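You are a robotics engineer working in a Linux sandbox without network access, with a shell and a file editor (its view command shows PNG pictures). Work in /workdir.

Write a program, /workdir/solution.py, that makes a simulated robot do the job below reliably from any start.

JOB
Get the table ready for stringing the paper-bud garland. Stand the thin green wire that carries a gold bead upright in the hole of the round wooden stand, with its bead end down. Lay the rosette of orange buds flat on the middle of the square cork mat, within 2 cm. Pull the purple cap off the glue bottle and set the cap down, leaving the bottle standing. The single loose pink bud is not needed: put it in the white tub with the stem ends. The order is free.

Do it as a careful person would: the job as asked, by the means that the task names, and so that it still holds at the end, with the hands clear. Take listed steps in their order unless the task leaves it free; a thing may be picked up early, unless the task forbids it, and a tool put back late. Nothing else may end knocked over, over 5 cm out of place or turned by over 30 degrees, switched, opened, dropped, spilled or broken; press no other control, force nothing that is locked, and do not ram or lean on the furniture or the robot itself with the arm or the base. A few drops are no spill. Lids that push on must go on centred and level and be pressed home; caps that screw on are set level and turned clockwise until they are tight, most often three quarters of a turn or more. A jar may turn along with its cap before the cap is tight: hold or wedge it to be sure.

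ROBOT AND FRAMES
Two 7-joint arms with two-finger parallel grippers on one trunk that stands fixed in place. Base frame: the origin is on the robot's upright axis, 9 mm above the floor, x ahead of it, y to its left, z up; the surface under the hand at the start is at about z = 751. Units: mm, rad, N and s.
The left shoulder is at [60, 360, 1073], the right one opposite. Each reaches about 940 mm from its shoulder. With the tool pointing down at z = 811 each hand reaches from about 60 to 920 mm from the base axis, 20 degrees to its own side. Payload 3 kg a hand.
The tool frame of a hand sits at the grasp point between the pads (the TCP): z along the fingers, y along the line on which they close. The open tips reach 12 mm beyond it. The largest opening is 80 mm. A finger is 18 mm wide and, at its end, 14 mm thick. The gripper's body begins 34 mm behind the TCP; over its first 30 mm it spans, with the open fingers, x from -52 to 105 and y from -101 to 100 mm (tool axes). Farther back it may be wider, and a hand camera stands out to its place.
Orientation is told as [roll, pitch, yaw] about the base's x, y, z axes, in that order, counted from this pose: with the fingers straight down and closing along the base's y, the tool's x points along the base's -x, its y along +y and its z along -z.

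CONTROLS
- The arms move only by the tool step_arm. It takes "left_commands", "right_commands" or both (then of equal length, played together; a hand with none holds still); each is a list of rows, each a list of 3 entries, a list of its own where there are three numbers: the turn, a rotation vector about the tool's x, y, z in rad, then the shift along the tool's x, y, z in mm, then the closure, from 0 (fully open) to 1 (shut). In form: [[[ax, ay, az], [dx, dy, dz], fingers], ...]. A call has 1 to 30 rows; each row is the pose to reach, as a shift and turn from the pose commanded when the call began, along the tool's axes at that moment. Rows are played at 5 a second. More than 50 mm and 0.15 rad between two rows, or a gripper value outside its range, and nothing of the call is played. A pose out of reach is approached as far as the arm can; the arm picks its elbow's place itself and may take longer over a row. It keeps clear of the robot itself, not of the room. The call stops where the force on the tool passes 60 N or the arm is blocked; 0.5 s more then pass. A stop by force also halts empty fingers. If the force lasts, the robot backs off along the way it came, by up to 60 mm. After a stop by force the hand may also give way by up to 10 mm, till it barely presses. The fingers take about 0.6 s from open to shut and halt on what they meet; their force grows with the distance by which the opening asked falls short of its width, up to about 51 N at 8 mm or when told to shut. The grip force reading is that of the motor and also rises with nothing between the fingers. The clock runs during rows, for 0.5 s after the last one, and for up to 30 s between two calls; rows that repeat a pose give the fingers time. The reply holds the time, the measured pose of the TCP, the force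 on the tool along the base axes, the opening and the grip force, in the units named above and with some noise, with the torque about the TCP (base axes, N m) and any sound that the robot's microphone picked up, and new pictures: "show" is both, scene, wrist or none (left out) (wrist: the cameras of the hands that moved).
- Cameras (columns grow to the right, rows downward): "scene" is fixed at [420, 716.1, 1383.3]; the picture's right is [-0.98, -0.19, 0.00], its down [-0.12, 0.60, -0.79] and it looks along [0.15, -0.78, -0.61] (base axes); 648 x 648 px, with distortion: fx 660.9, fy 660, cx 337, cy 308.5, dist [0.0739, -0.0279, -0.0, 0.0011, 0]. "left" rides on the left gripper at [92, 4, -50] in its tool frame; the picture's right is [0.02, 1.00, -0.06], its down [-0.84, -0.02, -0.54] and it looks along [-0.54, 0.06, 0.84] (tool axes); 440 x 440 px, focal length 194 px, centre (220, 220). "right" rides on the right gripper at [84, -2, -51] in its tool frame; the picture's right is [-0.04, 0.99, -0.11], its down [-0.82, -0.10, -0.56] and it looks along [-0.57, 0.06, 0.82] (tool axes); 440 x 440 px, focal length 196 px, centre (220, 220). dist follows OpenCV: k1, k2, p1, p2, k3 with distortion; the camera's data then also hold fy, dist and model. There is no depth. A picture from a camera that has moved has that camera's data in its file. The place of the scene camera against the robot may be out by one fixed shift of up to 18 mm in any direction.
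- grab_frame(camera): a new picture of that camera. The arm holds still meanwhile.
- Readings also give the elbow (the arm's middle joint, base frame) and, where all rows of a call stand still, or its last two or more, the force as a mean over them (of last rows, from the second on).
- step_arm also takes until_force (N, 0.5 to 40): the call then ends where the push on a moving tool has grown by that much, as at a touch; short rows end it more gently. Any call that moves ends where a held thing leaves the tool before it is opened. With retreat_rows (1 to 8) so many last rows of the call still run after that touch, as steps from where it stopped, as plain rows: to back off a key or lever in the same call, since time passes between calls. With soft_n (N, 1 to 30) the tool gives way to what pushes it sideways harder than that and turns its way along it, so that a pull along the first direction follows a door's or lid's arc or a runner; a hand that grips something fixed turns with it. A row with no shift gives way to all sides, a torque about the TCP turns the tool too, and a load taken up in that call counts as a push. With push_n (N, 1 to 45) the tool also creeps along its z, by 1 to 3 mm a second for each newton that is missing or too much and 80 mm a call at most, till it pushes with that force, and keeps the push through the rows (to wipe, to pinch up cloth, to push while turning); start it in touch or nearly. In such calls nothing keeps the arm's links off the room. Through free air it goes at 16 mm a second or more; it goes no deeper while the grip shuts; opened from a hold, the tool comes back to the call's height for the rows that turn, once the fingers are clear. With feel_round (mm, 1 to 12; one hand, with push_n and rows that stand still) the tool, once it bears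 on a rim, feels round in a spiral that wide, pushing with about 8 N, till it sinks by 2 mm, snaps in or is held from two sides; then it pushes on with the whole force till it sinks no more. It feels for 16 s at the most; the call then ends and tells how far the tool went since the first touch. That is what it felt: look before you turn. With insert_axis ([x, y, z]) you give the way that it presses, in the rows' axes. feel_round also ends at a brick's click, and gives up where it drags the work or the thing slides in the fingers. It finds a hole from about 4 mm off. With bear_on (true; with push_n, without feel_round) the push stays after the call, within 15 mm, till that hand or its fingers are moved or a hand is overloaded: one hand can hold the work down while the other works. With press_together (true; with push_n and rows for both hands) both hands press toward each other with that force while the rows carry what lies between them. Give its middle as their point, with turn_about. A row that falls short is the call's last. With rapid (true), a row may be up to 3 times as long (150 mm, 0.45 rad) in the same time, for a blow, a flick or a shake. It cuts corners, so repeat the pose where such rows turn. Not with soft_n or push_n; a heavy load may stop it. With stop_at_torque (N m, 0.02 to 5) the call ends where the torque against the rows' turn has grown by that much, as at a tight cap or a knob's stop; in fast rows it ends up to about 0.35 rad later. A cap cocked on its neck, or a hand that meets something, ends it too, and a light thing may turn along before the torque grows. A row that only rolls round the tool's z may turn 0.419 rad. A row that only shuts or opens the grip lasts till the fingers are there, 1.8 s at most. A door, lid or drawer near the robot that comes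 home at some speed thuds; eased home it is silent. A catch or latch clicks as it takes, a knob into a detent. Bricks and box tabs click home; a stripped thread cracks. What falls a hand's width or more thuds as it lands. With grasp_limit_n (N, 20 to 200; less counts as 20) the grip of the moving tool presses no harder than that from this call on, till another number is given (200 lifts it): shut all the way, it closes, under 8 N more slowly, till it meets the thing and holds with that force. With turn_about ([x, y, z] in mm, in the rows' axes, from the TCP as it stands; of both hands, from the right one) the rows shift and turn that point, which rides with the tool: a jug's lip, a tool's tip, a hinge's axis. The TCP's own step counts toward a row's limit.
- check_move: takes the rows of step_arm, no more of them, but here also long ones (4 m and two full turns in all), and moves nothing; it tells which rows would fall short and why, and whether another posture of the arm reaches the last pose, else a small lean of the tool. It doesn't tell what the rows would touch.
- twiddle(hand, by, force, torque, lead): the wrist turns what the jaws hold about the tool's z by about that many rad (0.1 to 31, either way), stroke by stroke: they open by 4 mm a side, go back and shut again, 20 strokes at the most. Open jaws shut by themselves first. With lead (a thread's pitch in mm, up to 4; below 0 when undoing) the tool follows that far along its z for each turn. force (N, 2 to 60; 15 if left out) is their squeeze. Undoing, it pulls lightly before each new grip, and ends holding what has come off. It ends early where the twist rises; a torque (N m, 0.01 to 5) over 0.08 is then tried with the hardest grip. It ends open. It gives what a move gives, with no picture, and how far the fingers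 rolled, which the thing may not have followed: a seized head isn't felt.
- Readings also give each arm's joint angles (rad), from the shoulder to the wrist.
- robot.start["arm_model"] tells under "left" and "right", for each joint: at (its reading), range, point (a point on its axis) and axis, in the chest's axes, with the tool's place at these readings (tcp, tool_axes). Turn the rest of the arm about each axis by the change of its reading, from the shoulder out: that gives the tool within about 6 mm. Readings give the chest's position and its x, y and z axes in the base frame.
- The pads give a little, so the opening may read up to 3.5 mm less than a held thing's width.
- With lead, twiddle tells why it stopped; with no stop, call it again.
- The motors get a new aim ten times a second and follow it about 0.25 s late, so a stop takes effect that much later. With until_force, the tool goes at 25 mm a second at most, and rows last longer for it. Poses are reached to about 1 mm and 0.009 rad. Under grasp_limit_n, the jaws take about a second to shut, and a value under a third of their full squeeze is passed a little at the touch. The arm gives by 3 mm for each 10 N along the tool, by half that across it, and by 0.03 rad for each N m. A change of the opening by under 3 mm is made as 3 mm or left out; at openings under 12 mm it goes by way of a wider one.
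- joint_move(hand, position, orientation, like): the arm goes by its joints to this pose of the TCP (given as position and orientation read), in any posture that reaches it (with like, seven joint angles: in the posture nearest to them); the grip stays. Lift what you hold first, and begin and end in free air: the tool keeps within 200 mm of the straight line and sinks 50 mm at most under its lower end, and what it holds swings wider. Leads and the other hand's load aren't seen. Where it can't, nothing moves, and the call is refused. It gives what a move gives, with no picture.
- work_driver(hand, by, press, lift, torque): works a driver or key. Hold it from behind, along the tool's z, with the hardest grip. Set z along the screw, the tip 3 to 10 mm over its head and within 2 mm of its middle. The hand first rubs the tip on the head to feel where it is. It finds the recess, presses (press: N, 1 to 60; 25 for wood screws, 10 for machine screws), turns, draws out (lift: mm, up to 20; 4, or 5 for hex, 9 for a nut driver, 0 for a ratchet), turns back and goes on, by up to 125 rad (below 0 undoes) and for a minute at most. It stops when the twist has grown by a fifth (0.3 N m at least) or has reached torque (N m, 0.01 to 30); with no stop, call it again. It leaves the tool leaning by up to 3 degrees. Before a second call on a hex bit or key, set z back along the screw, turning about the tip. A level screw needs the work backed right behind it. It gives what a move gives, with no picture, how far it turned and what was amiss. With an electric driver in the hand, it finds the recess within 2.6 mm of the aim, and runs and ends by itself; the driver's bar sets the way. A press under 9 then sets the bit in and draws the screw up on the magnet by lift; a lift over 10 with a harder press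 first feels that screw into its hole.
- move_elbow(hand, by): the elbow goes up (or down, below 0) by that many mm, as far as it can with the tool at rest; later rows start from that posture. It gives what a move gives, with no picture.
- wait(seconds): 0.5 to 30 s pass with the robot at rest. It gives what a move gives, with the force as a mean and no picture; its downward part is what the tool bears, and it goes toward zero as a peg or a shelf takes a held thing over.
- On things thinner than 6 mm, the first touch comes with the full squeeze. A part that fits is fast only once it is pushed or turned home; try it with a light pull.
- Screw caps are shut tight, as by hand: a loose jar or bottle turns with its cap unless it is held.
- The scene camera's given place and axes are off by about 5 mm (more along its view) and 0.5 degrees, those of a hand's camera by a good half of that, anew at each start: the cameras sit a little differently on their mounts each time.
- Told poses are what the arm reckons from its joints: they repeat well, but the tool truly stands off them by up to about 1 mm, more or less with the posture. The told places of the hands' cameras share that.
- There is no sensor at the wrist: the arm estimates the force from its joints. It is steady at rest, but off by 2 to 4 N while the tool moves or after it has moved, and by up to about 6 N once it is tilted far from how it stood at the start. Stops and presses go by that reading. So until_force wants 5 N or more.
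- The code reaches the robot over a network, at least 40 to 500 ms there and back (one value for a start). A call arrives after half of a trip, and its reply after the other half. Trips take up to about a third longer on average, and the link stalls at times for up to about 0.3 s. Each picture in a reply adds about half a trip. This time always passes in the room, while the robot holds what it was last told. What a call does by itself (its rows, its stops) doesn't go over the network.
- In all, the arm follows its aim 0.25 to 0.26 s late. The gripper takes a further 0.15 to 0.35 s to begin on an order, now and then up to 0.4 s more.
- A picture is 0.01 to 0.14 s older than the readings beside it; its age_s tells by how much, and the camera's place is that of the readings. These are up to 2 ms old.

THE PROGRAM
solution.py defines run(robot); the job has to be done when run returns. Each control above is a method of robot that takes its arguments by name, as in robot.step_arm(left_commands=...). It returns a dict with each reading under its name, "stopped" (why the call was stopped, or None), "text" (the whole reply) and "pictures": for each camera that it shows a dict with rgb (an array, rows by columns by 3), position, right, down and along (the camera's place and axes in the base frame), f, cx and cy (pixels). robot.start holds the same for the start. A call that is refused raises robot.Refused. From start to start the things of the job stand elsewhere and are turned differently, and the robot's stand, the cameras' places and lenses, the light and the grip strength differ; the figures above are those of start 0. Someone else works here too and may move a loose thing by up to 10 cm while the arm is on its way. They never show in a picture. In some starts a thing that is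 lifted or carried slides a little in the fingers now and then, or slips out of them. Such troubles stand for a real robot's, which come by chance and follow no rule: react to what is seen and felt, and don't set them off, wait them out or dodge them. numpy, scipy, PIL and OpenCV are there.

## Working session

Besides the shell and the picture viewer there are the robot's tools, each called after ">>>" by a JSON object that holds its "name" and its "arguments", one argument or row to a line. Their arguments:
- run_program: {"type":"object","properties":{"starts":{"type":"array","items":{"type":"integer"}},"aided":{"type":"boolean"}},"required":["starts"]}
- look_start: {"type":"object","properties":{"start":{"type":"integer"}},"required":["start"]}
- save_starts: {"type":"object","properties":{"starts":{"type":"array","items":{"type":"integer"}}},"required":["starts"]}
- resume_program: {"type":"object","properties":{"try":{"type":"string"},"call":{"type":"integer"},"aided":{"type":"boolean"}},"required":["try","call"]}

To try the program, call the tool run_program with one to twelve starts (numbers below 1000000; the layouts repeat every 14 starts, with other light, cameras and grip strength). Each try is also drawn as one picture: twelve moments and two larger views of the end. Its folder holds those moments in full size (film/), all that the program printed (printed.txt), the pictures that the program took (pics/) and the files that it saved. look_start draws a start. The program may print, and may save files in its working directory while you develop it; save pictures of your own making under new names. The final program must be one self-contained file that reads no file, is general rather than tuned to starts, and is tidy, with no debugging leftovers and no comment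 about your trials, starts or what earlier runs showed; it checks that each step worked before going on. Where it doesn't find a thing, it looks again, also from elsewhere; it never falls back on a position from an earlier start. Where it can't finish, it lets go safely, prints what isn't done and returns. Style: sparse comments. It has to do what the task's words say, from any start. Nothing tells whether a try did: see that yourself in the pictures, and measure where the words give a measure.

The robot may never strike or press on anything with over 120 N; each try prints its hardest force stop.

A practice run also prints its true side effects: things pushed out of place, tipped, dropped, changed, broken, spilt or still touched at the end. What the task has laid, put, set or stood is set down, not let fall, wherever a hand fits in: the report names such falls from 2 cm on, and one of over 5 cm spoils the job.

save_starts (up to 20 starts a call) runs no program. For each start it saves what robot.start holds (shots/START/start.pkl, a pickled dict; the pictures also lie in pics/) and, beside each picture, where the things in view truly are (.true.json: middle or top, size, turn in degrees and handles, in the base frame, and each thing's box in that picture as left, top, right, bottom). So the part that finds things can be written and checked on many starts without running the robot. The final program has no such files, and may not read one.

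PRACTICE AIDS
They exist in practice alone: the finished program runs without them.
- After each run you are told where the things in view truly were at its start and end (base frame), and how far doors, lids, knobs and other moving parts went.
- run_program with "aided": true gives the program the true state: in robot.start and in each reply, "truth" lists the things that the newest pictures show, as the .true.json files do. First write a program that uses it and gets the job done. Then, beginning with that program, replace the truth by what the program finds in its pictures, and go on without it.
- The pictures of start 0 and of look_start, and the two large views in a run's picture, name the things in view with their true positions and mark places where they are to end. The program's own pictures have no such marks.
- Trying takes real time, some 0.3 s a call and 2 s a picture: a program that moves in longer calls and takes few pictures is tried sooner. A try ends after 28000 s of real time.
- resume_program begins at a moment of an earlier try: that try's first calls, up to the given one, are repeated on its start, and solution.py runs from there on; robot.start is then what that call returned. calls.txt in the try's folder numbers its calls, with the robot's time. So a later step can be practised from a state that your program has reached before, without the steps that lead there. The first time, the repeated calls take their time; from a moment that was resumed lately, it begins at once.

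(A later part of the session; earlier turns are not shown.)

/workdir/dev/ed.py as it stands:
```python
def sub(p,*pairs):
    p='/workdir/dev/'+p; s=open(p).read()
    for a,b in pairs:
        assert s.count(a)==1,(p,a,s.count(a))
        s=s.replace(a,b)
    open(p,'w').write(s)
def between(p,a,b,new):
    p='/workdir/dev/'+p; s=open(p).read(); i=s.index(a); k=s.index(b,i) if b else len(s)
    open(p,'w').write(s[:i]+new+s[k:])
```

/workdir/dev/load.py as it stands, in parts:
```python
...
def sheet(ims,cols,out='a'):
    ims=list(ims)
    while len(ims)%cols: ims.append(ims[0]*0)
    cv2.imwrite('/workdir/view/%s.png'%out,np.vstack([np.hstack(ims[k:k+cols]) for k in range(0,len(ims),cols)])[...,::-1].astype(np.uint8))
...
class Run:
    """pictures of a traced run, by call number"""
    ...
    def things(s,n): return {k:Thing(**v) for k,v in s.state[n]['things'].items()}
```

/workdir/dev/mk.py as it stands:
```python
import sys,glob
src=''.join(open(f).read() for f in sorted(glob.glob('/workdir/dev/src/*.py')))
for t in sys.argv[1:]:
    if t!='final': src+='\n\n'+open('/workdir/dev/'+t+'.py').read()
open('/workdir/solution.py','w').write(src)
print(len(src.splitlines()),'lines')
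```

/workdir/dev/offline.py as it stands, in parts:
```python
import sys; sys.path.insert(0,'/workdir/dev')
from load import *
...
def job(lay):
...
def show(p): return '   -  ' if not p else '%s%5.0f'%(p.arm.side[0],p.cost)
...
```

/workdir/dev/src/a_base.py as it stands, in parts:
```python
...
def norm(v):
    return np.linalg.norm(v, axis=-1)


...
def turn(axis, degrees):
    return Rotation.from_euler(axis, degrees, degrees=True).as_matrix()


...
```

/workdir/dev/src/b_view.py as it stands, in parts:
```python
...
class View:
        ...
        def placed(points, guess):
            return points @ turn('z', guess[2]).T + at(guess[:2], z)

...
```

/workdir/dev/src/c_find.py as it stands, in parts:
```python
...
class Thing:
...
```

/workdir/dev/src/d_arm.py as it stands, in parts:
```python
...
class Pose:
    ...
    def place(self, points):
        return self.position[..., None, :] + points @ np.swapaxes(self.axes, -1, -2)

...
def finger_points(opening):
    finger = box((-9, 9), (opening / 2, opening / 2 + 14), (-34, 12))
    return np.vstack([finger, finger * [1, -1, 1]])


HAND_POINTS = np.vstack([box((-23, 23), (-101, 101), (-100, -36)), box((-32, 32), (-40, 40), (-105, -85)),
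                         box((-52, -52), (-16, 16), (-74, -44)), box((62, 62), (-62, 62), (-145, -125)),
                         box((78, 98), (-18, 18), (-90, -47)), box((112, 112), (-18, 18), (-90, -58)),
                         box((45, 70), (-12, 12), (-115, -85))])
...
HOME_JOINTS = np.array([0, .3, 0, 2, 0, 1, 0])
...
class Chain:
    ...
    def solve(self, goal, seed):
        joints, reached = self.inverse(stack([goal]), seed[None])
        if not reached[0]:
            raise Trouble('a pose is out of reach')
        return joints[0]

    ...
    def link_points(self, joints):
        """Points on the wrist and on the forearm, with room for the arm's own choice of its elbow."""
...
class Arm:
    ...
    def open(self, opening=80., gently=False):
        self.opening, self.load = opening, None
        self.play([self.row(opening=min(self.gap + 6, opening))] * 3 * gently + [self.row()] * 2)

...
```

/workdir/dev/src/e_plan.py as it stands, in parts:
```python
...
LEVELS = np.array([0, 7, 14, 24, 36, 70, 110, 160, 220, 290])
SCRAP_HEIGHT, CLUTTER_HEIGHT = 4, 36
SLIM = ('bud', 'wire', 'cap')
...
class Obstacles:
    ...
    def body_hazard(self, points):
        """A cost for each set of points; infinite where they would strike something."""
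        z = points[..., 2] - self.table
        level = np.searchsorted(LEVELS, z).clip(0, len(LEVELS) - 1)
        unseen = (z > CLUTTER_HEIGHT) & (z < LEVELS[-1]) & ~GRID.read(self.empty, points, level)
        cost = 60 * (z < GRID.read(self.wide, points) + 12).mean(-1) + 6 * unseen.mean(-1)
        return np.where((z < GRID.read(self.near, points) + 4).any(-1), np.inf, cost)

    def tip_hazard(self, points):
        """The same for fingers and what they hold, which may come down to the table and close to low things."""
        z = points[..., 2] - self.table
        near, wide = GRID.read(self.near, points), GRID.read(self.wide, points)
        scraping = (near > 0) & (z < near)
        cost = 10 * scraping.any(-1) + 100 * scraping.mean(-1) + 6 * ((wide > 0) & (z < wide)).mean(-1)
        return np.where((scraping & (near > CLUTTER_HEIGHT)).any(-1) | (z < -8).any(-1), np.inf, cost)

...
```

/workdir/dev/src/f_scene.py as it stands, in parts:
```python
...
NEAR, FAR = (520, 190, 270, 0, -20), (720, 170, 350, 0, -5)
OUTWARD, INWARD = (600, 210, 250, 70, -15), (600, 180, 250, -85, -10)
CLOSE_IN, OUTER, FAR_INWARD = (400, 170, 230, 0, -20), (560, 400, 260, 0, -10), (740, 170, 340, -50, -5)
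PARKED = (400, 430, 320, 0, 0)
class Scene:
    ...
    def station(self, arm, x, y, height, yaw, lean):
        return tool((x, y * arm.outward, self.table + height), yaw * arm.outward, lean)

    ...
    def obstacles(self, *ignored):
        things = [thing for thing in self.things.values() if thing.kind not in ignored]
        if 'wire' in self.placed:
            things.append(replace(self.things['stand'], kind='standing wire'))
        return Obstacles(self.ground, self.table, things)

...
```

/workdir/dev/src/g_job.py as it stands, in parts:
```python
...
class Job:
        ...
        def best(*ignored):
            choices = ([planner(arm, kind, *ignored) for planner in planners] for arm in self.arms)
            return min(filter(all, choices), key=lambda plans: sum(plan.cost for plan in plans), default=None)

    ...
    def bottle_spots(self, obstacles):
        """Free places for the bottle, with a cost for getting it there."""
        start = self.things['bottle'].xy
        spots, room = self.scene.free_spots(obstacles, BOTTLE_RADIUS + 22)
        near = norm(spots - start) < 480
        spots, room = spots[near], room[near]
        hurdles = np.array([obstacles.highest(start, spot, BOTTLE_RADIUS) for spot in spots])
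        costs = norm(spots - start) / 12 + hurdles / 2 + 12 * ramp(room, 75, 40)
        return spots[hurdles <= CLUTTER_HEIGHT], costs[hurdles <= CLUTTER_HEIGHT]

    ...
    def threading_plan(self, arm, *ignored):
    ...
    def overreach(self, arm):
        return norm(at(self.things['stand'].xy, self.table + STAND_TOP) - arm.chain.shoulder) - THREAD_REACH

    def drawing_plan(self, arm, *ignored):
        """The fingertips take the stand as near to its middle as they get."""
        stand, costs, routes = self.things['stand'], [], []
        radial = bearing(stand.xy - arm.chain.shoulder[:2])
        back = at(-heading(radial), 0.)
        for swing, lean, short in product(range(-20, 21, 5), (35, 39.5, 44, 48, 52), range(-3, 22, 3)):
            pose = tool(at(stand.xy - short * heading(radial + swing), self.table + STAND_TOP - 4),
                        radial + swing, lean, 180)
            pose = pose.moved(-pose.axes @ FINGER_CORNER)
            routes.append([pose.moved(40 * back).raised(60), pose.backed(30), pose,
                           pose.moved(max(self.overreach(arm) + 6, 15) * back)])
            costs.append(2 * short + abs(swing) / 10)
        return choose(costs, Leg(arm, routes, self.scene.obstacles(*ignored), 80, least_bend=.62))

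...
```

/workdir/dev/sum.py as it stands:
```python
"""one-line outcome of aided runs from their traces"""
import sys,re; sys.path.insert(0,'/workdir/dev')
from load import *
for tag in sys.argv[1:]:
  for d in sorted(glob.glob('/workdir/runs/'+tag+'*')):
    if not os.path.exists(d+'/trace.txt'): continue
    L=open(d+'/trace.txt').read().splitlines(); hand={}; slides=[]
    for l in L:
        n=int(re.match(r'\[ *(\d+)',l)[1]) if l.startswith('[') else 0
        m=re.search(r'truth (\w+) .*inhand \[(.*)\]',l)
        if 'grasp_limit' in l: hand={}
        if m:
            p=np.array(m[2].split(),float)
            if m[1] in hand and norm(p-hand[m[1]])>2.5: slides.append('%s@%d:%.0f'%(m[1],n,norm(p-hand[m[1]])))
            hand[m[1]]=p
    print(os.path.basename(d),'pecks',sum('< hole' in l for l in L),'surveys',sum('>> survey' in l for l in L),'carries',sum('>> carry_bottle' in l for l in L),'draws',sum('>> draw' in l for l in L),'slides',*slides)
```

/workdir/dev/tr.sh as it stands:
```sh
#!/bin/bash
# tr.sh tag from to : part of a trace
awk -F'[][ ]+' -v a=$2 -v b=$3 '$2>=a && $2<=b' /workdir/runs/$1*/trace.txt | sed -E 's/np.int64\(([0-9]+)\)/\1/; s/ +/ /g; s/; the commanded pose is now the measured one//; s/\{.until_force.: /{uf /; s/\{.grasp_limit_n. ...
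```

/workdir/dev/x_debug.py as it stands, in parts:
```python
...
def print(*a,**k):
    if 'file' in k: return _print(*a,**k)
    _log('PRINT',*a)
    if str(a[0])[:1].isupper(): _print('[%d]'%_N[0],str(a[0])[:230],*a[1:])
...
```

```bash
cd /workdir; python dev/sum.py 034; dev/tr.sh 034_start0 160 181 150 | grep -v "locate\|^[0-9]* [lr] [0-9]* \[ *[4-7][0-9][0-9]\.[0-9]* *-\?[0-9.]* 10"; dev/tr.sh 034_start0 209 219 190 | grep -v locate
```

```text
034_start0 pecks 0 surveys 12 carries 4 draws 2 slides bottle@235:3
034_start10 pecks 1 surveys 6 carries 0 draws 1 slides
034_start11 pecks 1 surveys 5 carries 0 draws 0 slides
034_start12 pecks 1 surveys 6 carries 2 draws 0 slides
034_start3 pecks 1 surveys 5 carries 0 draws 0 slides
034_start5 pecks 1 surveys 5 carries 0 draws 0 slides
034_start7 pecks 1 surveys 5 carries 0 draws 0 slides
160 r 11 [ 399.8 -429.4 1071. ] gap 79.9 0.1 F [0.2 0.4 1. ] 
160 >> stand_wire
160 >> draw_stand_nearer
160 < drawing_plan left stand None (0.1s)
160 < drawing_plan right stand ('right', 11.0, 144, [0.3, 1.0, -0.0, 1.4, -0.3, 0.1, -2.7]) (0.2s)
160 < drawing_plan right stand ('right', 11.0, 144, [0.3, 1.0, -0.0, 1.4, -0.3, 0.1, -2.7]) (0.2s)
161 r 17 [ 644.2 -244. 945.1] gap 79.9 0.2 F [0.9 0.4 1.1] 
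162 r 16 [848. -87.5 839.3] gap 79.9 0.1 F [ 0.5 -1.7 2.5] 
163 r 2 [848.4 -88.3 839.3] gap 79.9 0.0 F [-0.3 -0.9 2.1] 
165 r 4 [869. -78.7 803.3] gap 79.9 0.1 F [-0.3 -1.8 3.2] 
166 r 8 {uf 10} [886.7 -75.2 778.3] gap 79.9 0.0 F [ 0.1 -1.6 3.7] 
167 r 4 {gl 20} [886.7 -75.3 778.2] gap 64.5 19.4 F [ 0.3 -1.6 3.7] 
167 truth stand [899.0, -72.0, 765.0] 126.0 0 
168 r 7 [873.2 -79.4 779.2] gap 64.5 19.1 F [ 0.3 -1.4 2.8] 
168 truth stand [885.0, -77.0, 766.0] 126.0 0 
169 r 5 [872.5 -79.4 780. ] gap 79.9 0.0 F [ 0.1 -1.1 2.1] 
169 truth stand [884.0, -77.0, 765.0] 126.0 0 
170 r 5 [835.2 -92.7 839. ] gap 79.9 0.0 F [ 0.8 -1.7 2. ] 
171 >> survey
172 r 17 [ 639.2 -245.3 950.3] gap 79.9 0.1 F [1.2 1. 1.6] 
177 l 6 [ 719.8 170.2 1101.7] gap 79.9 0.1 F [-1.3 -0.8 -0.9] 
177 r 6 [ 719.4 -170.3 1101.7] gap 79.9 0.1 F [-0.1 0.3 -0.3] 
180 >> stand_wire
180 < taking_plan left ('left', 17.9, 0, [0.7, 0.2, -0.2, 2.3, 0.1, 0.7, 0.8]) (0.1s)
180 < slant_plan left wire ('left', 17.9, 0, [0.7, 0.2, -0.2, 2.3, 0.1, 0.7, 0.8]) (0.1s)
180 < threading_plan left wire None (0.0s)
180 < taking_plan right ('right', 17.3, 0, [0.8, 0.5, -0.1, 1.9, 0.0, 0.8, 0.4]) (0.1s)
180 < slant_plan right wire ('right', 17.3, 0, [0.8, 0.5, -0.1, 1.9, 0.0, 0.8, 0.4]) (0.1s)
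180 < threading_plan right wire None (0.0s)
180 < taking_plan left ('left', 17.9, 0, [0.7, 0.2, -0.2, 2.3, 0.1, 0.7, 0.8]) (0.1s)
180 < slant_plan left wire bottle ('left', 17.9, 0, [0.7, 0.2, -0.2, 2.3, 0.1, 0.7, 0.8]) (0.1s)
180 < threading_plan left wire bottle None (0.0s)
180 < taking_plan right ('right', 17.3, 0, [0.8, 0.5, -0.1, 1.9, 0.0, 0.8, 0.4]) (0.1s)
180 < slant_plan right wire bottle ('right', 17.3, 0, [0.8, 0.5, -0.1, 1.9, 0.0, 0.8, 0.4]) (0.1s)
180 < threading_plan right wire bottle None (0.0s)
180 PRINT Could not stand the wire in its hole: no hand can bring the wire to its place.
180 >> recover
180 >> survey
209 r 9 [ 459.7 -159.7 947.5] gap 56.7 0.1 F [ 0. -1.2 2. ] 
210 r 2 [ 458.9 -159.5 948.8] gap 56.7 0.3 F [-1. -1.2 0.7] 
212 r 3 [ 458.4 -159.6 904. ] gap 56.7 0.0 F [0.1 0.8 1. ] 
214 r 8 {uf 8} [ 458.1 -159.6 853.6] gap 56.7 0.1 F [0.4 0.4 1.8] 
215 r 4 {gl 30} [ 458.2 -159.7 853.6] gap 20.9 29.6 F [ 1.2 -0.4 1.3] 
215 truth bottle [459.0, -160.0, 813.0] 63.0 0 
216 r 4 [ 458.6 -159.8 869.3] gap 10.1 0.1 F [1.3 0.9 1.4] stopped in row 4 (right hand): the held thing left the tool
216 truth bottle [461.0, -160.0, 813.0] 64.0 0 inhand [-2.3 -0.2 56.3]
216 PRINT Could not put the bottle back: the right hand stopped in row 4 (right hand): the held thing left the tool.
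216 >> recover
216 < holds right 0.0 (0.0s)
217 r 5 [ 458.7 -159.8 869.7] gap 39.8 0.2 F [1. 1. 1.5] 
218 r 4 [ 458.4 -160.1 914.6] gap 39.8 0.2 F [ 1. -1. -0.5] 
218 >> survey
219 r 10 [ 400.6 -428.6 1071.3] gap 79.8 0.1 F [0.3 0.7 1.6] 
```

```bash
cd /workdir && cat > /tmp/e.py <<'E'
import sys; sys.path.insert(0,'/workdir/dev')
from ed import *
sub('src/e_plan.py',("SCRAP_HEIGHT, CLUTTER_HEIGHT = 4, 36","SCRAP_HEIGHT, CLUTTER_HEIGHT, TALL = 4, 27, 36"),("unseen = (z > CLUTTER_HEIGHT)","unseen = (z > TALL)"),("(near > CLUTTER_HEIGHT)","(near > TALL)"))
sub('src/g_job.py',("spots[hurdles <= CLUTTER_HEIGHT], costs[hurdles <= CLUTTER_HEIGHT]","spots[hurdles <= TALL], costs[hurdles <= TALL]"),("max(self.overreach(arm) + 6, 15)","(self.overreach(arm) + 11)"))
E
python /tmp/e.py; cat >> dev/offline.py <<'E'
def job_at(tag,call):
    import zlib
    R=Run(tag); st=R.state[max(n for n in R.state if n<=call)]; j=job(int(tag.split('start')[1])%14); sc=j.scene
    g=pickle.load(open(R.dir+'/ground.pkl','rb')); sc.ground.__dict__.update(pickle.loads(zlib.decompress(g[max(n for n in g if n<=call)])))
    sc.ground.heights=sc.ground.heights.clip(0,CLUTTER_HEIGHT)
    sc.table=st['table']; sc.things.clear(); sc.things.update({k:Thing(**v) for k,v in st['things'].items()}); sc.placed.update(st['placed'])
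    j.link.readings=dict(j.link.readings,**st['readings'])
    return j
E
cat > /tmp/t.py <<'E'
import sys; sys.path.insert(0,'/workdir/dev')
from offline import *
j=job_at('034_start0',180); print([show(j.threading_plan(a,'wire')) for a in j.arms])
ob=j.scene.obstacles(); e=j.scene.ground.empty
im=np.dstack([ob.near*4,(~e[6])*120,(~e[7])*120]).clip(0,255).astype(np.uint8)
sheet([cv2.resize(np.rot90(im,1)[:,::-1],None,fx=2,fy=2,interpolation=0)],1)
E
python /tmp/t.py; python dev/mk.py x_debug
```

```text
['   -  ', 'r   12']
1776 lines
```

View /workdir/view/a.png

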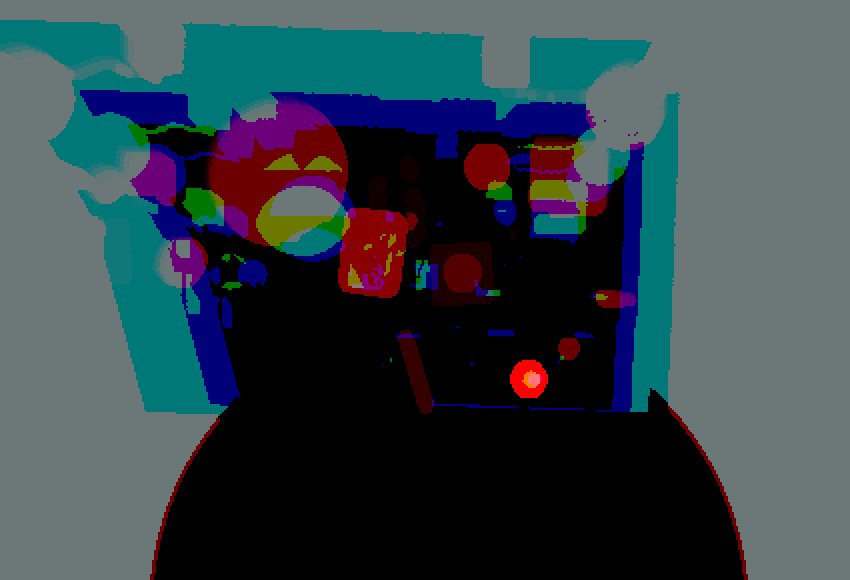

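```bash
cd /workdir && cat > /tmp/t.py <<'E'
import sys,re; sys.path.insert(0,'/workdir/dev')
from offline import *
for lay in range(14):
    T=json.load(open(glob.glob('/workdir/shots/%d/pics/*scene.true.json'%lay)[0])); T=T['things'] if isinstance(T,dict) else T
    j=job(lay); out=[]
    for t in T:
        if 'foot_top_z' in t and t['foot_top_z'][1]>j.table+60 and t['foot_top_z'][0]>700 and 'glue' not in t['name'] and 'size' in t:
            c=np.array(t['centre']); h=np.array(t['size'])/2; best=(1e9,'')
            for a in j.arms:
                for nm in 'NEAR FAR OUTWARD INWARD CLOSE_IN OUTER FAR_INWARD PARKED'.split():
                    P=j.scene.station(a,*getattr(sol,nm)); pts=np.vstack([P.place(HAND_POINTS),P.place(finger_points(80)),a.chain.link_points(a.chain.solve(P,HOME_JOINTS)[None])[0]])
                    d=norm(np.maximum(abs((pts-c)@turn('z',t['yaw']))-h,0)).min(); best=min(best,(round(d),nm))
            if best[0]<200: out.append((t['name'],c.astype(int).tolist(),(2*h).astype(int).tolist(),best))
    print(lay,*out)
E
python /tmp/t.py
```

```text
0
1
2
3
4
5
6
7
8
9
10
11
12
13
```

>>> {"name": "run_program", "arguments": {
  "starts": [14,15,16,20,22,23,27,32],
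  "aided": true
}}

```text
start 14: the program ran to its end; ended at 357 s after 205 calls; force stops 0; side effects: none; picture: runs/035_start14/film.png
truly, at the start (base frame, mm): garland wire middle [477.0, 67.0, 755.0], turned -72.0 degrees; wire stand middle [920.0, -63.0, 765.0], turned 115.0 degrees; bud rosette middle [568.0, -71.0, 755.0], turned -78.0 degrees; cork mat top [670.0, -25.0, 757.0], turned -91.0 degrees; glue bottle middle [809.0, -97.0, 813.0], turned 62.0 degrees; dyed paper bud middle [493.0, 314.0, 754.0], turned -68.0 degrees; white tub middle [713.0, 153.0, 767.0], turned -98.0 degrees; awl middle [618.0, -356.0, 758.0], turned -92.0 degrees; medium-stemmed paper bud middle [769.0, 307.0, 759.0], turned 57.0 degrees; medium-stemmed paper bud middle [784.0, 379.0, 759.0], turned -43.0 degrees; medium-stemmed paper bud middle [787.0, 351.0, 759.0], turned -72.0 degrees; long-stemmed paper bud middle [788.0, 290.0, 758.0], turned -17.0 degrees; medium-stemmed paper bud middle [792.0, 296.0, 759.0], turned -37.0 degrees; steel dish middle [686.0, 518.0, 764.0], turned -92.0 degrees; medium-stemmed paper bud middle [798.0, 368.0, 758.0], turned -60.0 degrees; glue cap middle [809.0, -97.0, 867.0], turned 62.0 degrees
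truly, at the end (base frame, mm): garland wire middle [888.0, -73.0, 826.0], turned 124.0 degrees; wire stand middle [888.0, -73.0, 765.0], turned 115.0 degrees; bud rosette middle [669.0, -25.0, 761.0], turned -93.0 degrees; cork mat top [669.0, -25.0, 757.0], turned -91.0 degrees; glue bottle middle [808.0, -96.0, 813.0], turned 63.0 degrees; dyed paper bud middle [718.0, 145.0, 756.0], turned -69.0 degrees; white tub middle [713.0, 153.0, 767.0], turned -98.0 degrees; glue cap middle [501.0, -219.0, 763.0], turned 62.0 degrees; awl middle [618.0, -356.0, 758.0], turned -92.0 degrees; steel dish middle [686.0, 518.0, 764.0], turned -92.0 degrees
truly, parts that move: desk fan vanes turns from 0 (shut) to 180 (open) degrees: 0 at the start, 0 to 0 on the way, 0 at the end; desk fan speed dial turns from 0 (shut) to 120 (open) degrees: 0 at the start, 0 to 0 on the way, 0 at the end
[205] The table is ready.

start 15: the program ran to its end; ended at 296 s after 182 calls; force stops 0; side effects: none; picture: runs/035_start15/film.png
truly, at the start (base frame, mm): garland wire middle [426.0, 105.0, 768.0], turned -102.0 degrees; wire stand middle [857.0, 15.0, 778.0], turned -86.0 degrees; bud rosette middle [391.0, -43.0, 768.0], turned 36.0 degrees; cork mat top [612.0, 15.0, 770.0], turned -79.0 degrees; glue bottle middle [749.0, -305.0, 826.0], turned 161.0 degrees; dyed paper bud middle [428.0, 307.0, 767.0], turned -49.0 degrees; white tub middle [639.0, 212.0, 780.0], turned -80.0 degrees; glue cap middle [749.0, -305.0, 880.0], turned 161.0 degrees; awl middle [588.0, -311.0, 772.0], turned -89.0 degrees; medium-stemmed paper bud middle [700.0, 360.0, 772.0], turned 61.0 degrees; long-stemmed paper bud middle [719.0, 344.0, 772.0], turned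 -13.0 degrees; medium-stemmed paper bud middle [723.0, 351.0, 772.0], turned -33.0 degrees; short-stemmed paper bud middle [742.0, 307.0, 772.0], turned -107.0 degrees; short-stemmed paper bud middle [763.0, 311.0, 772.0], turned -18.0 degrees; medium-stemmed paper bud middle [714.0, 405.0, 772.0], turned -69.0 degrees; short-stemmed paper bud middle [764.0, 302.0, 772.0], turned 153.0 degrees
truly, at the end (base frame, mm): garland wire middle [858.0, 15.0, 839.0], turned 53.0 degrees; wire stand middle [857.0, 15.0, 778.0], turned -86.0 degrees; bud rosette middle [613.0, 15.0, 774.0], turned 12.0 degrees; cork mat top [612.0, 15.0, 770.0], turned -79.0 degrees; glue bottle middle [748.0, -304.0, 826.0], turned 161.0 degrees; dyed paper bud middle [643.0, 204.0, 768.0], turned -78.0 degrees; white tub middle [643.0, 212.0, 780.0], turned -80.0 degrees; awl middle [588.0, -311.0, 772.0], turned -89.0 degrees; glue cap middle [501.0, -202.0, 776.0], turned 162.0 degrees; steel dish middle [604.0, 566.0, 779.0], turned -89.0 degrees; medium-stemmed paper bud middle [709.0, 433.0, 772.0], turned -39.0 degrees; medium-stemmed paper bud middle [700.0, 360.0, 772.0], turned 61.0 degrees; medium-stemmed paper bud middle [714.0, 405.0, 772.0], turned -69.0 degrees
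truly, parts that move: desk fan vanes turns from 0 (shut) to 180 (open) degrees: 0 at the start, 0 to 0 on the way, 0 at the end; desk fan speed dial turns from 0 (shut) to 120 (open) degrees: 0 at the start, 0 to 0 on the way, 0 at the end
[182] The table is ready.

start 16: the program ran to its end; ended at 480 s after 267 calls; force stops 0; side effects: none; picture: runs/035_start16/film.png
truly, at the start (base frame, mm): garland wire middle [465.0, 61.0, 771.0], turned -105.0 degrees; wire stand middle [912.0, -39.0, 780.0], turned 3.0 degrees; bud rosette middle [372.0, -15.0, 771.0], turned 68.0 degrees; cork mat top [672.0, -60.0, 772.0], turned -114.0 degrees; glue bottle middle [717.0, -254.0, 828.0], turned -129.0 degrees; dyed paper bud middle [598.0, 368.0, 769.0], turned 126.0 degrees; white tub middle [729.0, 119.0, 782.0], turned -86.0 degrees; glue cap middle [717.0, -254.0, 882.0], turned -129.0 degrees; awl middle [639.0, -397.0, 774.0], turned -148.0 degrees; bud rosette middle [804.0, -303.0, 775.0], turned -77.0 degrees; bud rosette middle [808.0, -237.0, 775.0], turned -94.0 degrees; cork mat middle [672.0, -60.0, 769.0], turned -111.0 degrees; steel tray middle [835.0, -272.0, 773.0], turned -94.0 degrees; medium-stemmed paper bud middle [766.0, 272.0, 774.0], turned 55.0 degrees; desk fan vanes middle [944.0, -368.0, 957.0], turned to 0.0 degrees (shut 0.0, open 180.0); long-stemmed paper bud middle [785.0, 254.0, 774.0], turned -19.0 degrees
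truly, at the end (base frame, mm): garland wire middle [884.0, -48.0, 841.0], turned 144.0 degrees; wire stand middle [885.0, -48.0, 780.0], turned 2.0 degrees; bud rosette middle [673.0, -59.0, 777.0], turned 38.0 degrees; cork mat top [673.0, -60.0, 772.0], turned -114.0 degrees; glue bottle middle [717.0, -256.0, 828.0], turned -129.0 degrees; dyed paper bud middle [722.0, 131.0, 770.0], turned 124.0 degrees; white tub middle [729.0, 119.0, 782.0], turned -86.0 degrees; glue cap middle [460.0, -200.0, 778.0], turned -129.0 degrees; awl middle [640.0, -398.0, 774.0], turned -149.0 degrees; steel dish middle [691.0, 485.0, 779.0], turned -94.0 degrees
truly, parts that move: desk fan vanes turns from 0 (shut) to 180 (open) degrees: 0 at the start, 0 to 0 on the way, 0 at the end; thread drawer slides from 0 (shut) to 300 (open) mm: 0 at the start, 0 to 0 on the way, 0 at the end; desk fan speed dial turns from 0 (shut) to 120 (open) degrees: 0 at the start, 0 to 0 on the way, 0 at the end
[135] Could not look over the table: there is no clear way for the right hand.
[163] Could not stand the wire in its hole: the wire has slipped in the fingers.
[267] The table is ready.

start 20: the program ran to its end; ended at 325 s after 184 calls; force stops 0; side effects: none; picture: runs/035_start20/film.png
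truly, at the start (base frame, mm): garland wire middle [397.0, 49.0, 759.0], turned -74.0 degrees; wire stand middle [686.0, -168.0, 769.0], turned -90.0 degrees; bud rosette middle [448.0, -36.0, 759.0], turned -100.0 degrees; cork mat top [620.0, -48.0, 761.0], turned -107.0 degrees; glue bottle middle [704.0, -327.0, 817.0], turned -87.0 degrees; dyed paper bud middle [526.0, 229.0, 757.0], turned -129.0 degrees; white tub middle [651.0, 140.0, 771.0], turned -83.0 degrees; glue cap middle [704.0, -327.0, 870.0], turned -87.0 degrees; awl middle [644.0, -368.0, 762.0], turned -92.0 degrees; bud rosette middle [786.0, -268.0, 763.0], turned -71.0 degrees; bud rosette middle [783.0, -202.0, 763.0], turned -88.0 degrees; cork mat middle [620.0, -48.0, 758.0], turned -104.0 degrees; white card disc middle [702.0, 46.0, 755.0], turned -123.0 degrees; long-stemmed paper bud middle [707.0, 284.0, 762.0], turned -13.0 degrees; printed card disc middle [730.0, 103.0, 755.0], turned -76.0 degrees; white card disc middle [709.0, 32.0, 755.0], turned -116.0 degrees
truly, at the end (base frame, mm): garland wire middle [686.0, -168.0, 829.0], turned -6.0 degrees; wire stand middle [686.0, -168.0, 769.0], turned -90.0 degrees; bud rosette middle [620.0, -48.0, 765.0], turned -119.0 degrees; cork mat top [620.0, -48.0, 761.0], turned -107.0 degrees; glue bottle middle [702.0, -330.0, 817.0], turned -88.0 degrees; dyed paper bud middle [639.0, 131.0, 758.0], turned -143.0 degrees; white tub middle [651.0, 140.0, 771.0], turned -83.0 degrees; glue cap middle [480.0, -240.0, 767.0], turned -87.0 degrees; steel dish middle [589.0, 504.0, 769.0], turned -88.0 degrees; awl middle [643.0, -368.0, 762.0], turned -91.0 degrees; medium-stemmed paper bud middle [696.0, 373.0, 762.0], turned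 -39.0 degrees; medium-stemmed paper bud middle [702.0, 346.0, 762.0], turned -68.0 degrees; long-stemmed paper bud middle [704.0, 400.0, 763.0], turned -160.0 degrees; long-stemmed paper bud middle [704.0, 394.0, 763.0], turned -173.0 degrees; medium-stemmed paper bud middle [711.0, 363.0, 762.0], turned -56.0 degrees; medium-stemmed paper bud middle [687.0, 300.0, 762.0], turned 61.0 degrees
truly, parts that move: desk fan vanes turns from 0 (shut) to 180 (open) degrees: 0 at the start, 0 to 0 on the way, 0 at the end; thread drawer slides from 0 (shut) to 300 (open) mm: 0 at the start, 0 to 0 on the way, 0 at the end; desk fan speed dial turns from 0 (shut) to 120 (open) degrees: 0 at the start, 0 to 0 on the way, 0 at the end; paper drawer slides from 0 (shut) to 300 (open) mm: 0 at the start, 0 to 0 on the way, 0 at the end
[184] The table is ready.

start 22: the program ran to its end; ended at 288 s after 168 calls; force stops 1, the hardest at 60 N; side effects: none; picture: runs/035_start22/film.png
truly, at the start (base frame, mm): garland wire middle [353.0, 48.0, 770.0], turned -102.0 degrees; wire stand middle [892.0, 59.0, 780.0], turned -121.0 degrees; bud rosette middle [381.0, 126.0, 770.0], turned -54.0 degrees; cork mat top [573.0, -63.0, 772.0], turned -111.0 degrees; glue bottle middle [562.0, -259.0, 828.0], turned 0.0 degrees; dyed paper bud middle [409.0, 233.0, 768.0], turned -37.0 degrees; white tub middle [627.0, 129.0, 782.0], turned -92.0 degrees; glue cap middle [562.0, -259.0, 881.0], turned 0.0 degrees; awl middle [496.0, -387.0, 773.0], turned -93.0 degrees; bud rosette middle [708.0, -301.0, 774.0], turned -76.0 degrees; bud rosette middle [711.0, -236.0, 774.0], turned -93.0 degrees; cork mat middle [573.0, -63.0, 769.0], turned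 -108.0 degrees; short-stemmed paper bud middle [663.0, 264.0, 774.0], turned 113.0 degrees; short-stemmed paper bud middle [649.0, 281.0, 774.0], turned -148.0 degrees; short-stemmed paper bud middle [668.0, 271.0, 773.0], turned -59.0 degrees; short-stemmed paper bud middle [680.0, 253.0, 775.0], turned -47.0 degrees
truly, at the end (base frame, mm): garland wire middle [892.0, 59.0, 840.0], turned 53.0 degrees; wire stand middle [892.0, 59.0, 780.0], turned -122.0 degrees; bud rosette middle [573.0, -64.0, 776.0], turned -125.0 degrees; cork mat top [573.0, -63.0, 772.0], turned -111.0 degrees; glue bottle middle [562.0, -260.0, 828.0], turned 0.0 degrees; dyed paper bud middle [633.0, 122.0, 769.0], turned -61.0 degrees; white tub middle [627.0, 128.0, 782.0], turned -92.0 degrees; awl middle [496.0, -387.0, 773.0], turned -93.0 degrees; steel dish middle [583.0, 485.0, 779.0], turned -93.0 degrees; glue cap middle [600.0, -361.0, 778.0], turned 30.0 degrees; medium-stemmed paper bud middle [651.0, 350.0, 773.0], turned 20.0 degrees; long-stemmed paper bud middle [656.0, 325.0, 773.0], turned -54.0 degrees; medium-stemmed paper bud middle [663.0, 328.0, 773.0], turned -74.0 degrees; short-stemmed paper bud middle [649.0, 281.0, 774.0], turned -148.0 degrees; medium-stemmed paper bud middle [692.0, 375.0, 773.0], turned -109.0 degrees; medium-stemmed paper bud middle [705.0, 399.0, 773.0], turned -80.0 degrees
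truly, parts that move: desk fan vanes turns from 0 (shut) to 180 (open) degrees: 0 at the start, 0 to 0 on the way, 0 at the end; thread drawer slides from 0 (shut) to 300 (open) mm: 0 at the start, 0 to 0 on the way, 0 at the end; desk fan speed dial turns from 0 (shut) to 120 (open) degrees: 0 at the start, 0 to 0 on the way, 0 at the end
[22] Could not put the pink bud in the tub: the left hand stopped in row 9 (left hand): the force on the tool passed its limit at 60 N (the readings are from after the stop).
[168] The table is ready.

start 23: the program ran to its end; ended at 387 s after 204 calls; force stops 0; side effects: none; picture: runs/035_start23/film.png
truly, at the start (base frame, mm): garland wire middle [455.0, 17.0, 764.0], turned -107.0 degrees; wire stand middle [604.0, -267.0, 774.0], turned -1.0 degrees; bud rosette middle [420.0, -132.0, 764.0], turned -96.0 degrees; cork mat top [630.0, -95.0, 766.0], turned -99.0 degrees; glue bottle middle [520.0, -74.0, 822.0], turned 98.0 degrees; dyed paper bud middle [553.0, 313.0, 763.0], turned 89.0 degrees; white tub middle [675.0, 89.0, 776.0], turned -70.0 degrees; glue cap middle [520.0, -74.0, 876.0], turned 98.0 degrees; awl middle [562.0, -418.0, 767.0], turned -95.0 degrees; cork mat middle [630.0, -95.0, 763.0], turned -96.0 degrees; printed card disc middle [716.0, 3.0, 760.0], turned -95.0 degrees; medium-stemmed paper bud middle [751.0, 235.0, 768.0], turned 54.0 degrees; white card disc middle [723.0, 6.0, 761.0], turned -56.0 degrees; long-stemmed paper bud middle [769.0, 217.0, 767.0], turned -20.0 degrees; white card disc middle [743.0, 22.0, 760.0], turned -95.0 degrees; medium-stemmed paper bud middle [773.0, 223.0, 768.0], turned -40.0 degrees
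truly, at the end (base frame, mm): garland wire middle [455.0, 17.0, 764.0], turned -107.0 degrees; wire stand middle [604.0, -267.0, 774.0], turned -1.0 degrees; bud rosette middle [632.0, -95.0, 770.0], turned 53.0 degrees; cork mat top [630.0, -95.0, 766.0], turned -99.0 degrees; glue bottle middle [522.0, -74.0, 822.0], turned 97.0 degrees; dyed paper bud middle [682.0, 97.0, 764.0], turned 51.0 degrees; white tub middle [674.0, 89.0, 776.0], turned -70.0 degrees; awl middle [562.0, -418.0, 767.0], turned -95.0 degrees; steel dish middle [680.0, 451.0, 773.0], turned -95.0 degrees
truly, parts that move: desk fan vanes turns from 0 (shut) to 180 (open) degrees: 0 at the start, 0 to 0 on the way, 0 at the end
[122] Could not stand the wire in its hole: the left hand fell short of a pose.
[145] Could not stand the wire in its hole: the left hand fell short of a pose.
[168] Could not stand the wire in its hole: the left hand fell short of a pose.
[191] Could not stand the wire in its hole: the left hand fell short of a pose.
[204] Not done: stand the wire in its hole.

start 27: the program ran to its end; ended at 302 s after 181 calls; force stops 0; side effects: none; picture: runs/035_start27/film.png
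truly, at the start (base frame, mm): garland wire middle [302.0, -11.0, 772.0], turned -79.0 degrees; wire stand middle [516.0, -205.0, 782.0], turned 60.0 degrees; bud rosette middle [345.0, -230.0, 772.0], turned 97.0 degrees; cork mat top [506.0, -81.0, 774.0], turned -92.0 degrees; glue bottle middle [807.0, -137.0, 830.0], turned -83.0 degrees; dyed paper bud middle [507.0, 204.0, 770.0], turned -50.0 degrees; white tub middle [541.0, 100.0, 784.0], turned -70.0 degrees; desk fan vanes middle [807.0, -386.0, 958.0], turned to 0.0 degrees (shut 0.0, open 180.0); long-stemmed paper bud middle [611.0, 225.0, 775.0], turned -15.0 degrees; awl middle [470.0, -387.0, 775.0], turned -38.0 degrees; bud rosette middle [663.0, -330.0, 776.0], turned -74.0 degrees; printed card disc middle [653.0, 42.0, 768.0], turned -91.0 degrees; bud rosette middle [663.0, -264.0, 776.0], turned -91.0 degrees; white card disc middle [640.0, 28.0, 769.0], turned -128.0 degrees; printed card disc middle [635.0, 23.0, 768.0], turned -90.0 degrees; medium-stemmed paper bud middle [608.0, 286.0, 775.0], turned -71.0 degrees
truly, at the end (base frame, mm): garland wire middle [516.0, -205.0, 842.0], turned 71.0 degrees; wire stand middle [516.0, -206.0, 782.0], turned 60.0 degrees; bud rosette middle [505.0, -81.0, 778.0], turned 118.0 degrees; cork mat top [506.0, -81.0, 774.0], turned -92.0 degrees; glue bottle middle [807.0, -138.0, 830.0], turned -83.0 degrees; dyed paper bud middle [545.0, 90.0, 771.0], turned -69.0 degrees; white tub middle [541.0, 100.0, 784.0], turned -70.0 degrees; awl middle [470.0, -387.0, 775.0], turned -38.0 degrees; steel dish middle [504.0, 451.0, 782.0], turned -91.0 degrees; punch button middle [652.0, 523.0, 812.0], slid to -0.0 (shut 0.0, open 8.0); printed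 card strip middle [531.0, 600.0, 768.0], turned -87.0 degrees; medium-stemmed paper bud middle [604.0, 314.0, 775.0], turned -41.0 degrees; long-stemmed paper bud middle [614.0, 340.0, 776.0], turned -163.0 degrees; long-stemmed paper bud middle [613.0, 335.0, 776.0], turned -176.0 degrees; medium-stemmed paper bud middle [629.0, 324.0, 782.0], turned -121.0 degrees; medium-stemmed paper bud middle [619.0, 304.0, 775.0], turned -58.0 degrees
truly, parts that move: desk fan vanes turns from 0 (shut) to 180 (open) degrees: 0 at the start, 0 to 0 on the way, 0 at the end; punch button slides from 0 (shut) to 8 (open) mm: -0 at the start, -0 to -0 on the way, -0 at the end; desk fan speed dial turns from 0 (shut) to 120 (open) degrees: 0 at the start, 0 to 0 on the way, 0 at the end
[181] The table is ready.

start 32: the program ran to its end; ended at 289 s after 154 calls; force stops 0; side effects: none; picture: runs/035_start32/film.png
truly, at the start (base frame, mm): garland wire middle [486.0, 53.0, 770.0], turned -86.0 degrees; wire stand middle [915.0, 20.0, 780.0], turned -117.0 degrees; bud rosette middle [449.0, -54.0, 770.0], turned 6.0 degrees; cork mat top [690.0, -24.0, 772.0], turned -98.0 degrees; glue bottle middle [643.0, -230.0, 828.0], turned 83.0 degrees; dyed paper bud middle [601.0, 242.0, 769.0], turned -126.0 degrees; white tub middle [713.0, 152.0, 782.0], turned -90.0 degrees; glue cap middle [643.0, -230.0, 882.0], turned 83.0 degrees; awl middle [661.0, -370.0, 774.0], turned -88.0 degrees; bud rosette middle [864.0, -265.0, 774.0], turned -71.0 degrees; bud rosette middle [860.0, -199.0, 774.0], turned -88.0 degrees; cork mat middle [690.0, -24.0, 769.0], turned -95.0 degrees; medium-stemmed paper bud middle [762.0, 303.0, 774.0],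 turned 62.0 degrees; long-stemmed paper bud middle [782.0, 287.0, 774.0], turned -12.0 degrees; medium-stemmed paper bud middle [786.0, 294.0, 774.0], turned -32.0 degrees; white card disc middle [740.0, 59.0, 767.0], turned -71.0 degrees
truly, at the end (base frame, mm): garland wire middle [486.0, 53.0, 770.0], turned -86.0 degrees; wire stand middle [936.0, 14.0, 780.0], turned -136.0 degrees; bud rosette middle [690.0, -24.0, 776.0], turned -22.0 degrees; cork mat top [690.0, -24.0, 772.0], turned -98.0 degrees; glue bottle middle [644.0, -230.0, 828.0], turned 83.0 degrees; dyed paper bud middle [707.0, 141.0, 770.0], turned -121.0 degrees; white tub middle [712.0, 152.0, 782.0], turned -90.0 degrees; awl middle [661.0, -370.0, 774.0], turned -88.0 degrees; steel dish middle [663.0, 506.0, 780.0], turned -88.0 degrees
truly, parts that move: desk fan vanes turns from 0 (shut) to 180 (open) degrees: 0 at the start, 0 to 0 on the way, 0 at the end; thread drawer slides from 0 (shut) to 300 (open) mm: 0 at the start, 0 to 0 on the way, 0 at the end; desk fan speed dial turns from 0 (shut) to 120 (open) degrees: 0 at the start, 0 to 0 on the way, 0 at the end
[121] Could not stand the wire in its hole: the fingers did not shut on the stand.
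[133] Could not stand the wire in its hole: no hand can bring the stand to its place.
[140] Could not stand the wire in its hole: no hand can bring the stand to its place.
[147] Could not stand the wire in its hole: no hand can bring the stand to its place.
[154] Not done: stand the wire in its hole.
```

```bash
cd /workdir; python dev/sum.py 035; export Q=' &'; dev/tr.sh 035_start22 19 24 190 | grep -v locate; echo; dev/tr.sh 035_start23 114 123 170 | grep -v "locate\|taking"; echo; dev/tr.sh 035_start32 113 123 170 | grep -v "locate [^s]"
```

```text
035_start14 pecks 1 surveys 7 carries 2 draws 1 slides
035_start15 pecks 1 surveys 6 carries 2 draws 0 slides
035_start16 pecks 5 surveys 9 carries 2 draws 1 slides
035_start20 pecks 1 surveys 6 carries 2 draws 0 slides
035_start22 pecks 1 surveys 6 carries 0 draws 0 slides
035_start23 pecks 0 surveys 8 carries 4 draws 0 slides
035_start27 pecks 1 surveys 6 carries 2 draws 0 slides
035_start32 pecks 0 surveys 8 carries 0 draws 4 slides
19 l 2 [399.8 240.1 797.4] gap 30.2 0.0 F [-1.5 -0.1 1.6]  q [ 0.1 0.2 0.2 2.8 -0.2 0.2 -0.2] 
21 l 2 [400.7 240.3 792.1] gap 30.2 0.1 F [-0.3 0.9 0.9]  q [ 0.1 0.2 0.1 2.8 -0.2 0.1 -0.1] 
22 l 13 {uf 5} [401.8 240. 778.2] gap 30.2 0.2 F [-0.4 1. 1.3]  q [ 0.2 0.2 0.1 2.8 -0.3 0.1 -0.1] stopped in row 9 (left hand): the force on the tool passed its limit at 60 N (the readings 
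22 PRINT Could not put the pink bud in the tub: the left hand stopped in row 9 (left hand): the force on the tool passed its limit at 60 N (the readings are from after the stop).
22 >> recover
23 l 5 [401.6 239.9 778.2] gap 60.2 0.1 F [-0.7 0.9 1.2]  q [ 0.2 0.2 0.1 2.8 -0.3 0.1 -0.1] 
24 l 4 [400.9 240. 823. ] gap 60.2 0.2 F [-1.8 -0.1 1.3]  q [ 0.1 0.1 0.2 2.8 -0.1 0.2 -0.2] 

114 l 2 [520.7 -74.3 957.8] gap 55.9 0.0 F [ 0. -0.9 0.2]  q [ 0.3 0.4 0.5 1.9 -0.3 0.9 -0.6] 
116 l 3 [522.6 -74.3 912.5] gap 55.9 0.1 F [0. 0.2 1.1]  q [ 0.3 0.5 0.5 1.9 -0.3 0.9 -0.6] 
118 l 8 {uf 8} [521.6 -73.9 862.8] gap 55.9 0.2 F [-1.4 -1. 1.7]  q [ 0.3 0.6 0.5 1.9 -0.4 0.8 -0.6] 
119 l 4 {gl 30} [521.6 -74. 862.9] gap 20.8 25.2 F [-1.5 -0.9 1.6]  q [ 0.3 0.6 0.5 1.9 -0.4 0.8 -0.6] 
120 l 3 [521.4 -73.5 874.8] gap 20.8 25.2 F [ 0.6 -1.1 -1.9]  q [ 0.3 0.6 0.5 1.9 -0.4 0.8 -0.6] 
120 truth bottle [521.0, -74.0, 834.0] 98.0 0 inhand [-0.4 -0.3 40.8]
121 l 19 [ 438.1 -293.4 874.2] gap 20.8 24.8 F [ 0.2 -0.7 0.8]  q [ 0.8 0.9 0.4 1.2 -0.4 1.1 -0.3] 
121 truth bottle [437.0, -294.0, 833.0] 98.0 0 inhand [-0.5 -1. 41.2]
122 l 4 [ 438.1 -293.2 874.4] gap 20.8 24.8 F [ 0.5 -0.7 1. ]  q [ 0.8 0.9 0.4 1.2 -0.4 1.1 -0.3] 
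122 truth bottle [437.0, -294.0, 834.0] 98.0 0 inhand [-0.7 -1. 40.4]
122 PRINT Could not stand the wire in its hole: the left hand fell short of a pose.
122 >> recover
123 l 16 [521.4 -73.8 875.6] gap 20.8 24.9 F [ 0.4 -1.3 -0.9]  q [ 0.3 0.6 0.5 1.9 -0.3 0.8 -0.6] 
123 truth bottle [521.0, -74.0, 835.0] 98.0 0 inhand [-0.3 -0.6 40.6]

113 l 11 [ 400.1 429.8 1085.2] gap 79.8 0.1 F [-1.9 -1. 0.7]  q [-0.2 -0.7 0. 2.6 0. 1.1 -0.2] 
113 r 11 [ 398.6 -428.8 1085.6] gap 79.9 0.0 F [-1.1 0.4 -0.7]  q [-0. -0.7 -0.1 2.6 -0.1 1.2 -0.1] 
113 < locate stand ([914.7, 19.4], 0.0, 0, 1.0) (0.3s)
113 >> stand_wire
113 >> draw_stand_nearer
113 < drawing_plan left stand ('left', 38.6, 202, [0.4, 1.1, -0.0, 1.3, 0.1, 0.0, -3.2]) (0.3s)
113 < drawing_plan right stand None (0.1s)
113 < drawing_plan left stand ('left', 38.6, 202, [0.4, 1.1, -0.0, 1.3, 0.1, 0.0, -3.2]) (0.4s)
114 l 18 [648. 220.4 959.2] gap 79.8 0.1 F [-1.8 2.8 -0.7]  q [ 0.2 0.2 0. 2.3 -0.1 0.2 -1.6] 
115 l 17 [856.6 43.2 854.6] gap 79.8 0.1 F [ 0.8 1.7 -1.6]  q [ 0.2 1.1 0.2 1.2 -0.7 0.1 -2.6] 
116 l 2 [854.5 42.8 852.4] gap 79.8 0.0 F [0.4 1.5 0. ]  q [ 0.2 1.1 0.2 1.2 -0.7 0.1 -2.6] 
117 < locate stand ([914.2, 20.4], 0.0, 0, 1.0) (0.0s)
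118 l 4 [872.9 37.1 814.2] gap 79.8 0.0 F [-0.7 0.7 -2.5]  q [ 0.2 1.3 0.2 1. -0.7 0.1 -2.7] 
119 l 7 {uf 10} [892. 29. 793.3] gap 79.8 0.0 F [-0.7 2.2 0.5]  q [ 0.2 1.5 0.3 0.6 -0.6 0.3 -2.9] 
120 l 4 [896.9 27.9 793.6] gap 79.8 0.0 F [-0.3 2. -0.3]  q [ 0.3 1.6 0.1 0.5 -0.2 0.3 -3.1] 
121 l 4 {gl 20} [896.7 27.4 793.6] gap 49.8 0.0 F [-0.1 0.9 -0.9]  q [ 0.3 1.6 0.1 0.5 -0.2 0.3 -3.1] 
121 truth stand [936.0, 14.0, 780.0] -136.0 0 
121 PRINT Could not stand the wire in its hole: the fingers did not shut on the stand.
121 >> recover
122 l 5 [896.7 27.4 793.6] gap 79.8 0.0 F [-0.1 0.9 -0.9]  q [ 0.3 1.6 0.1 0.5 -0.2 0.3 -3.1] 
123 l 4 [867.6 39.5 825.8] gap 79.8 0.0 F [-0.3 1.5 -1.5]  q [ 0.3 1.2 0.1 1.1 -0.3 0.1 -2.9] 
```

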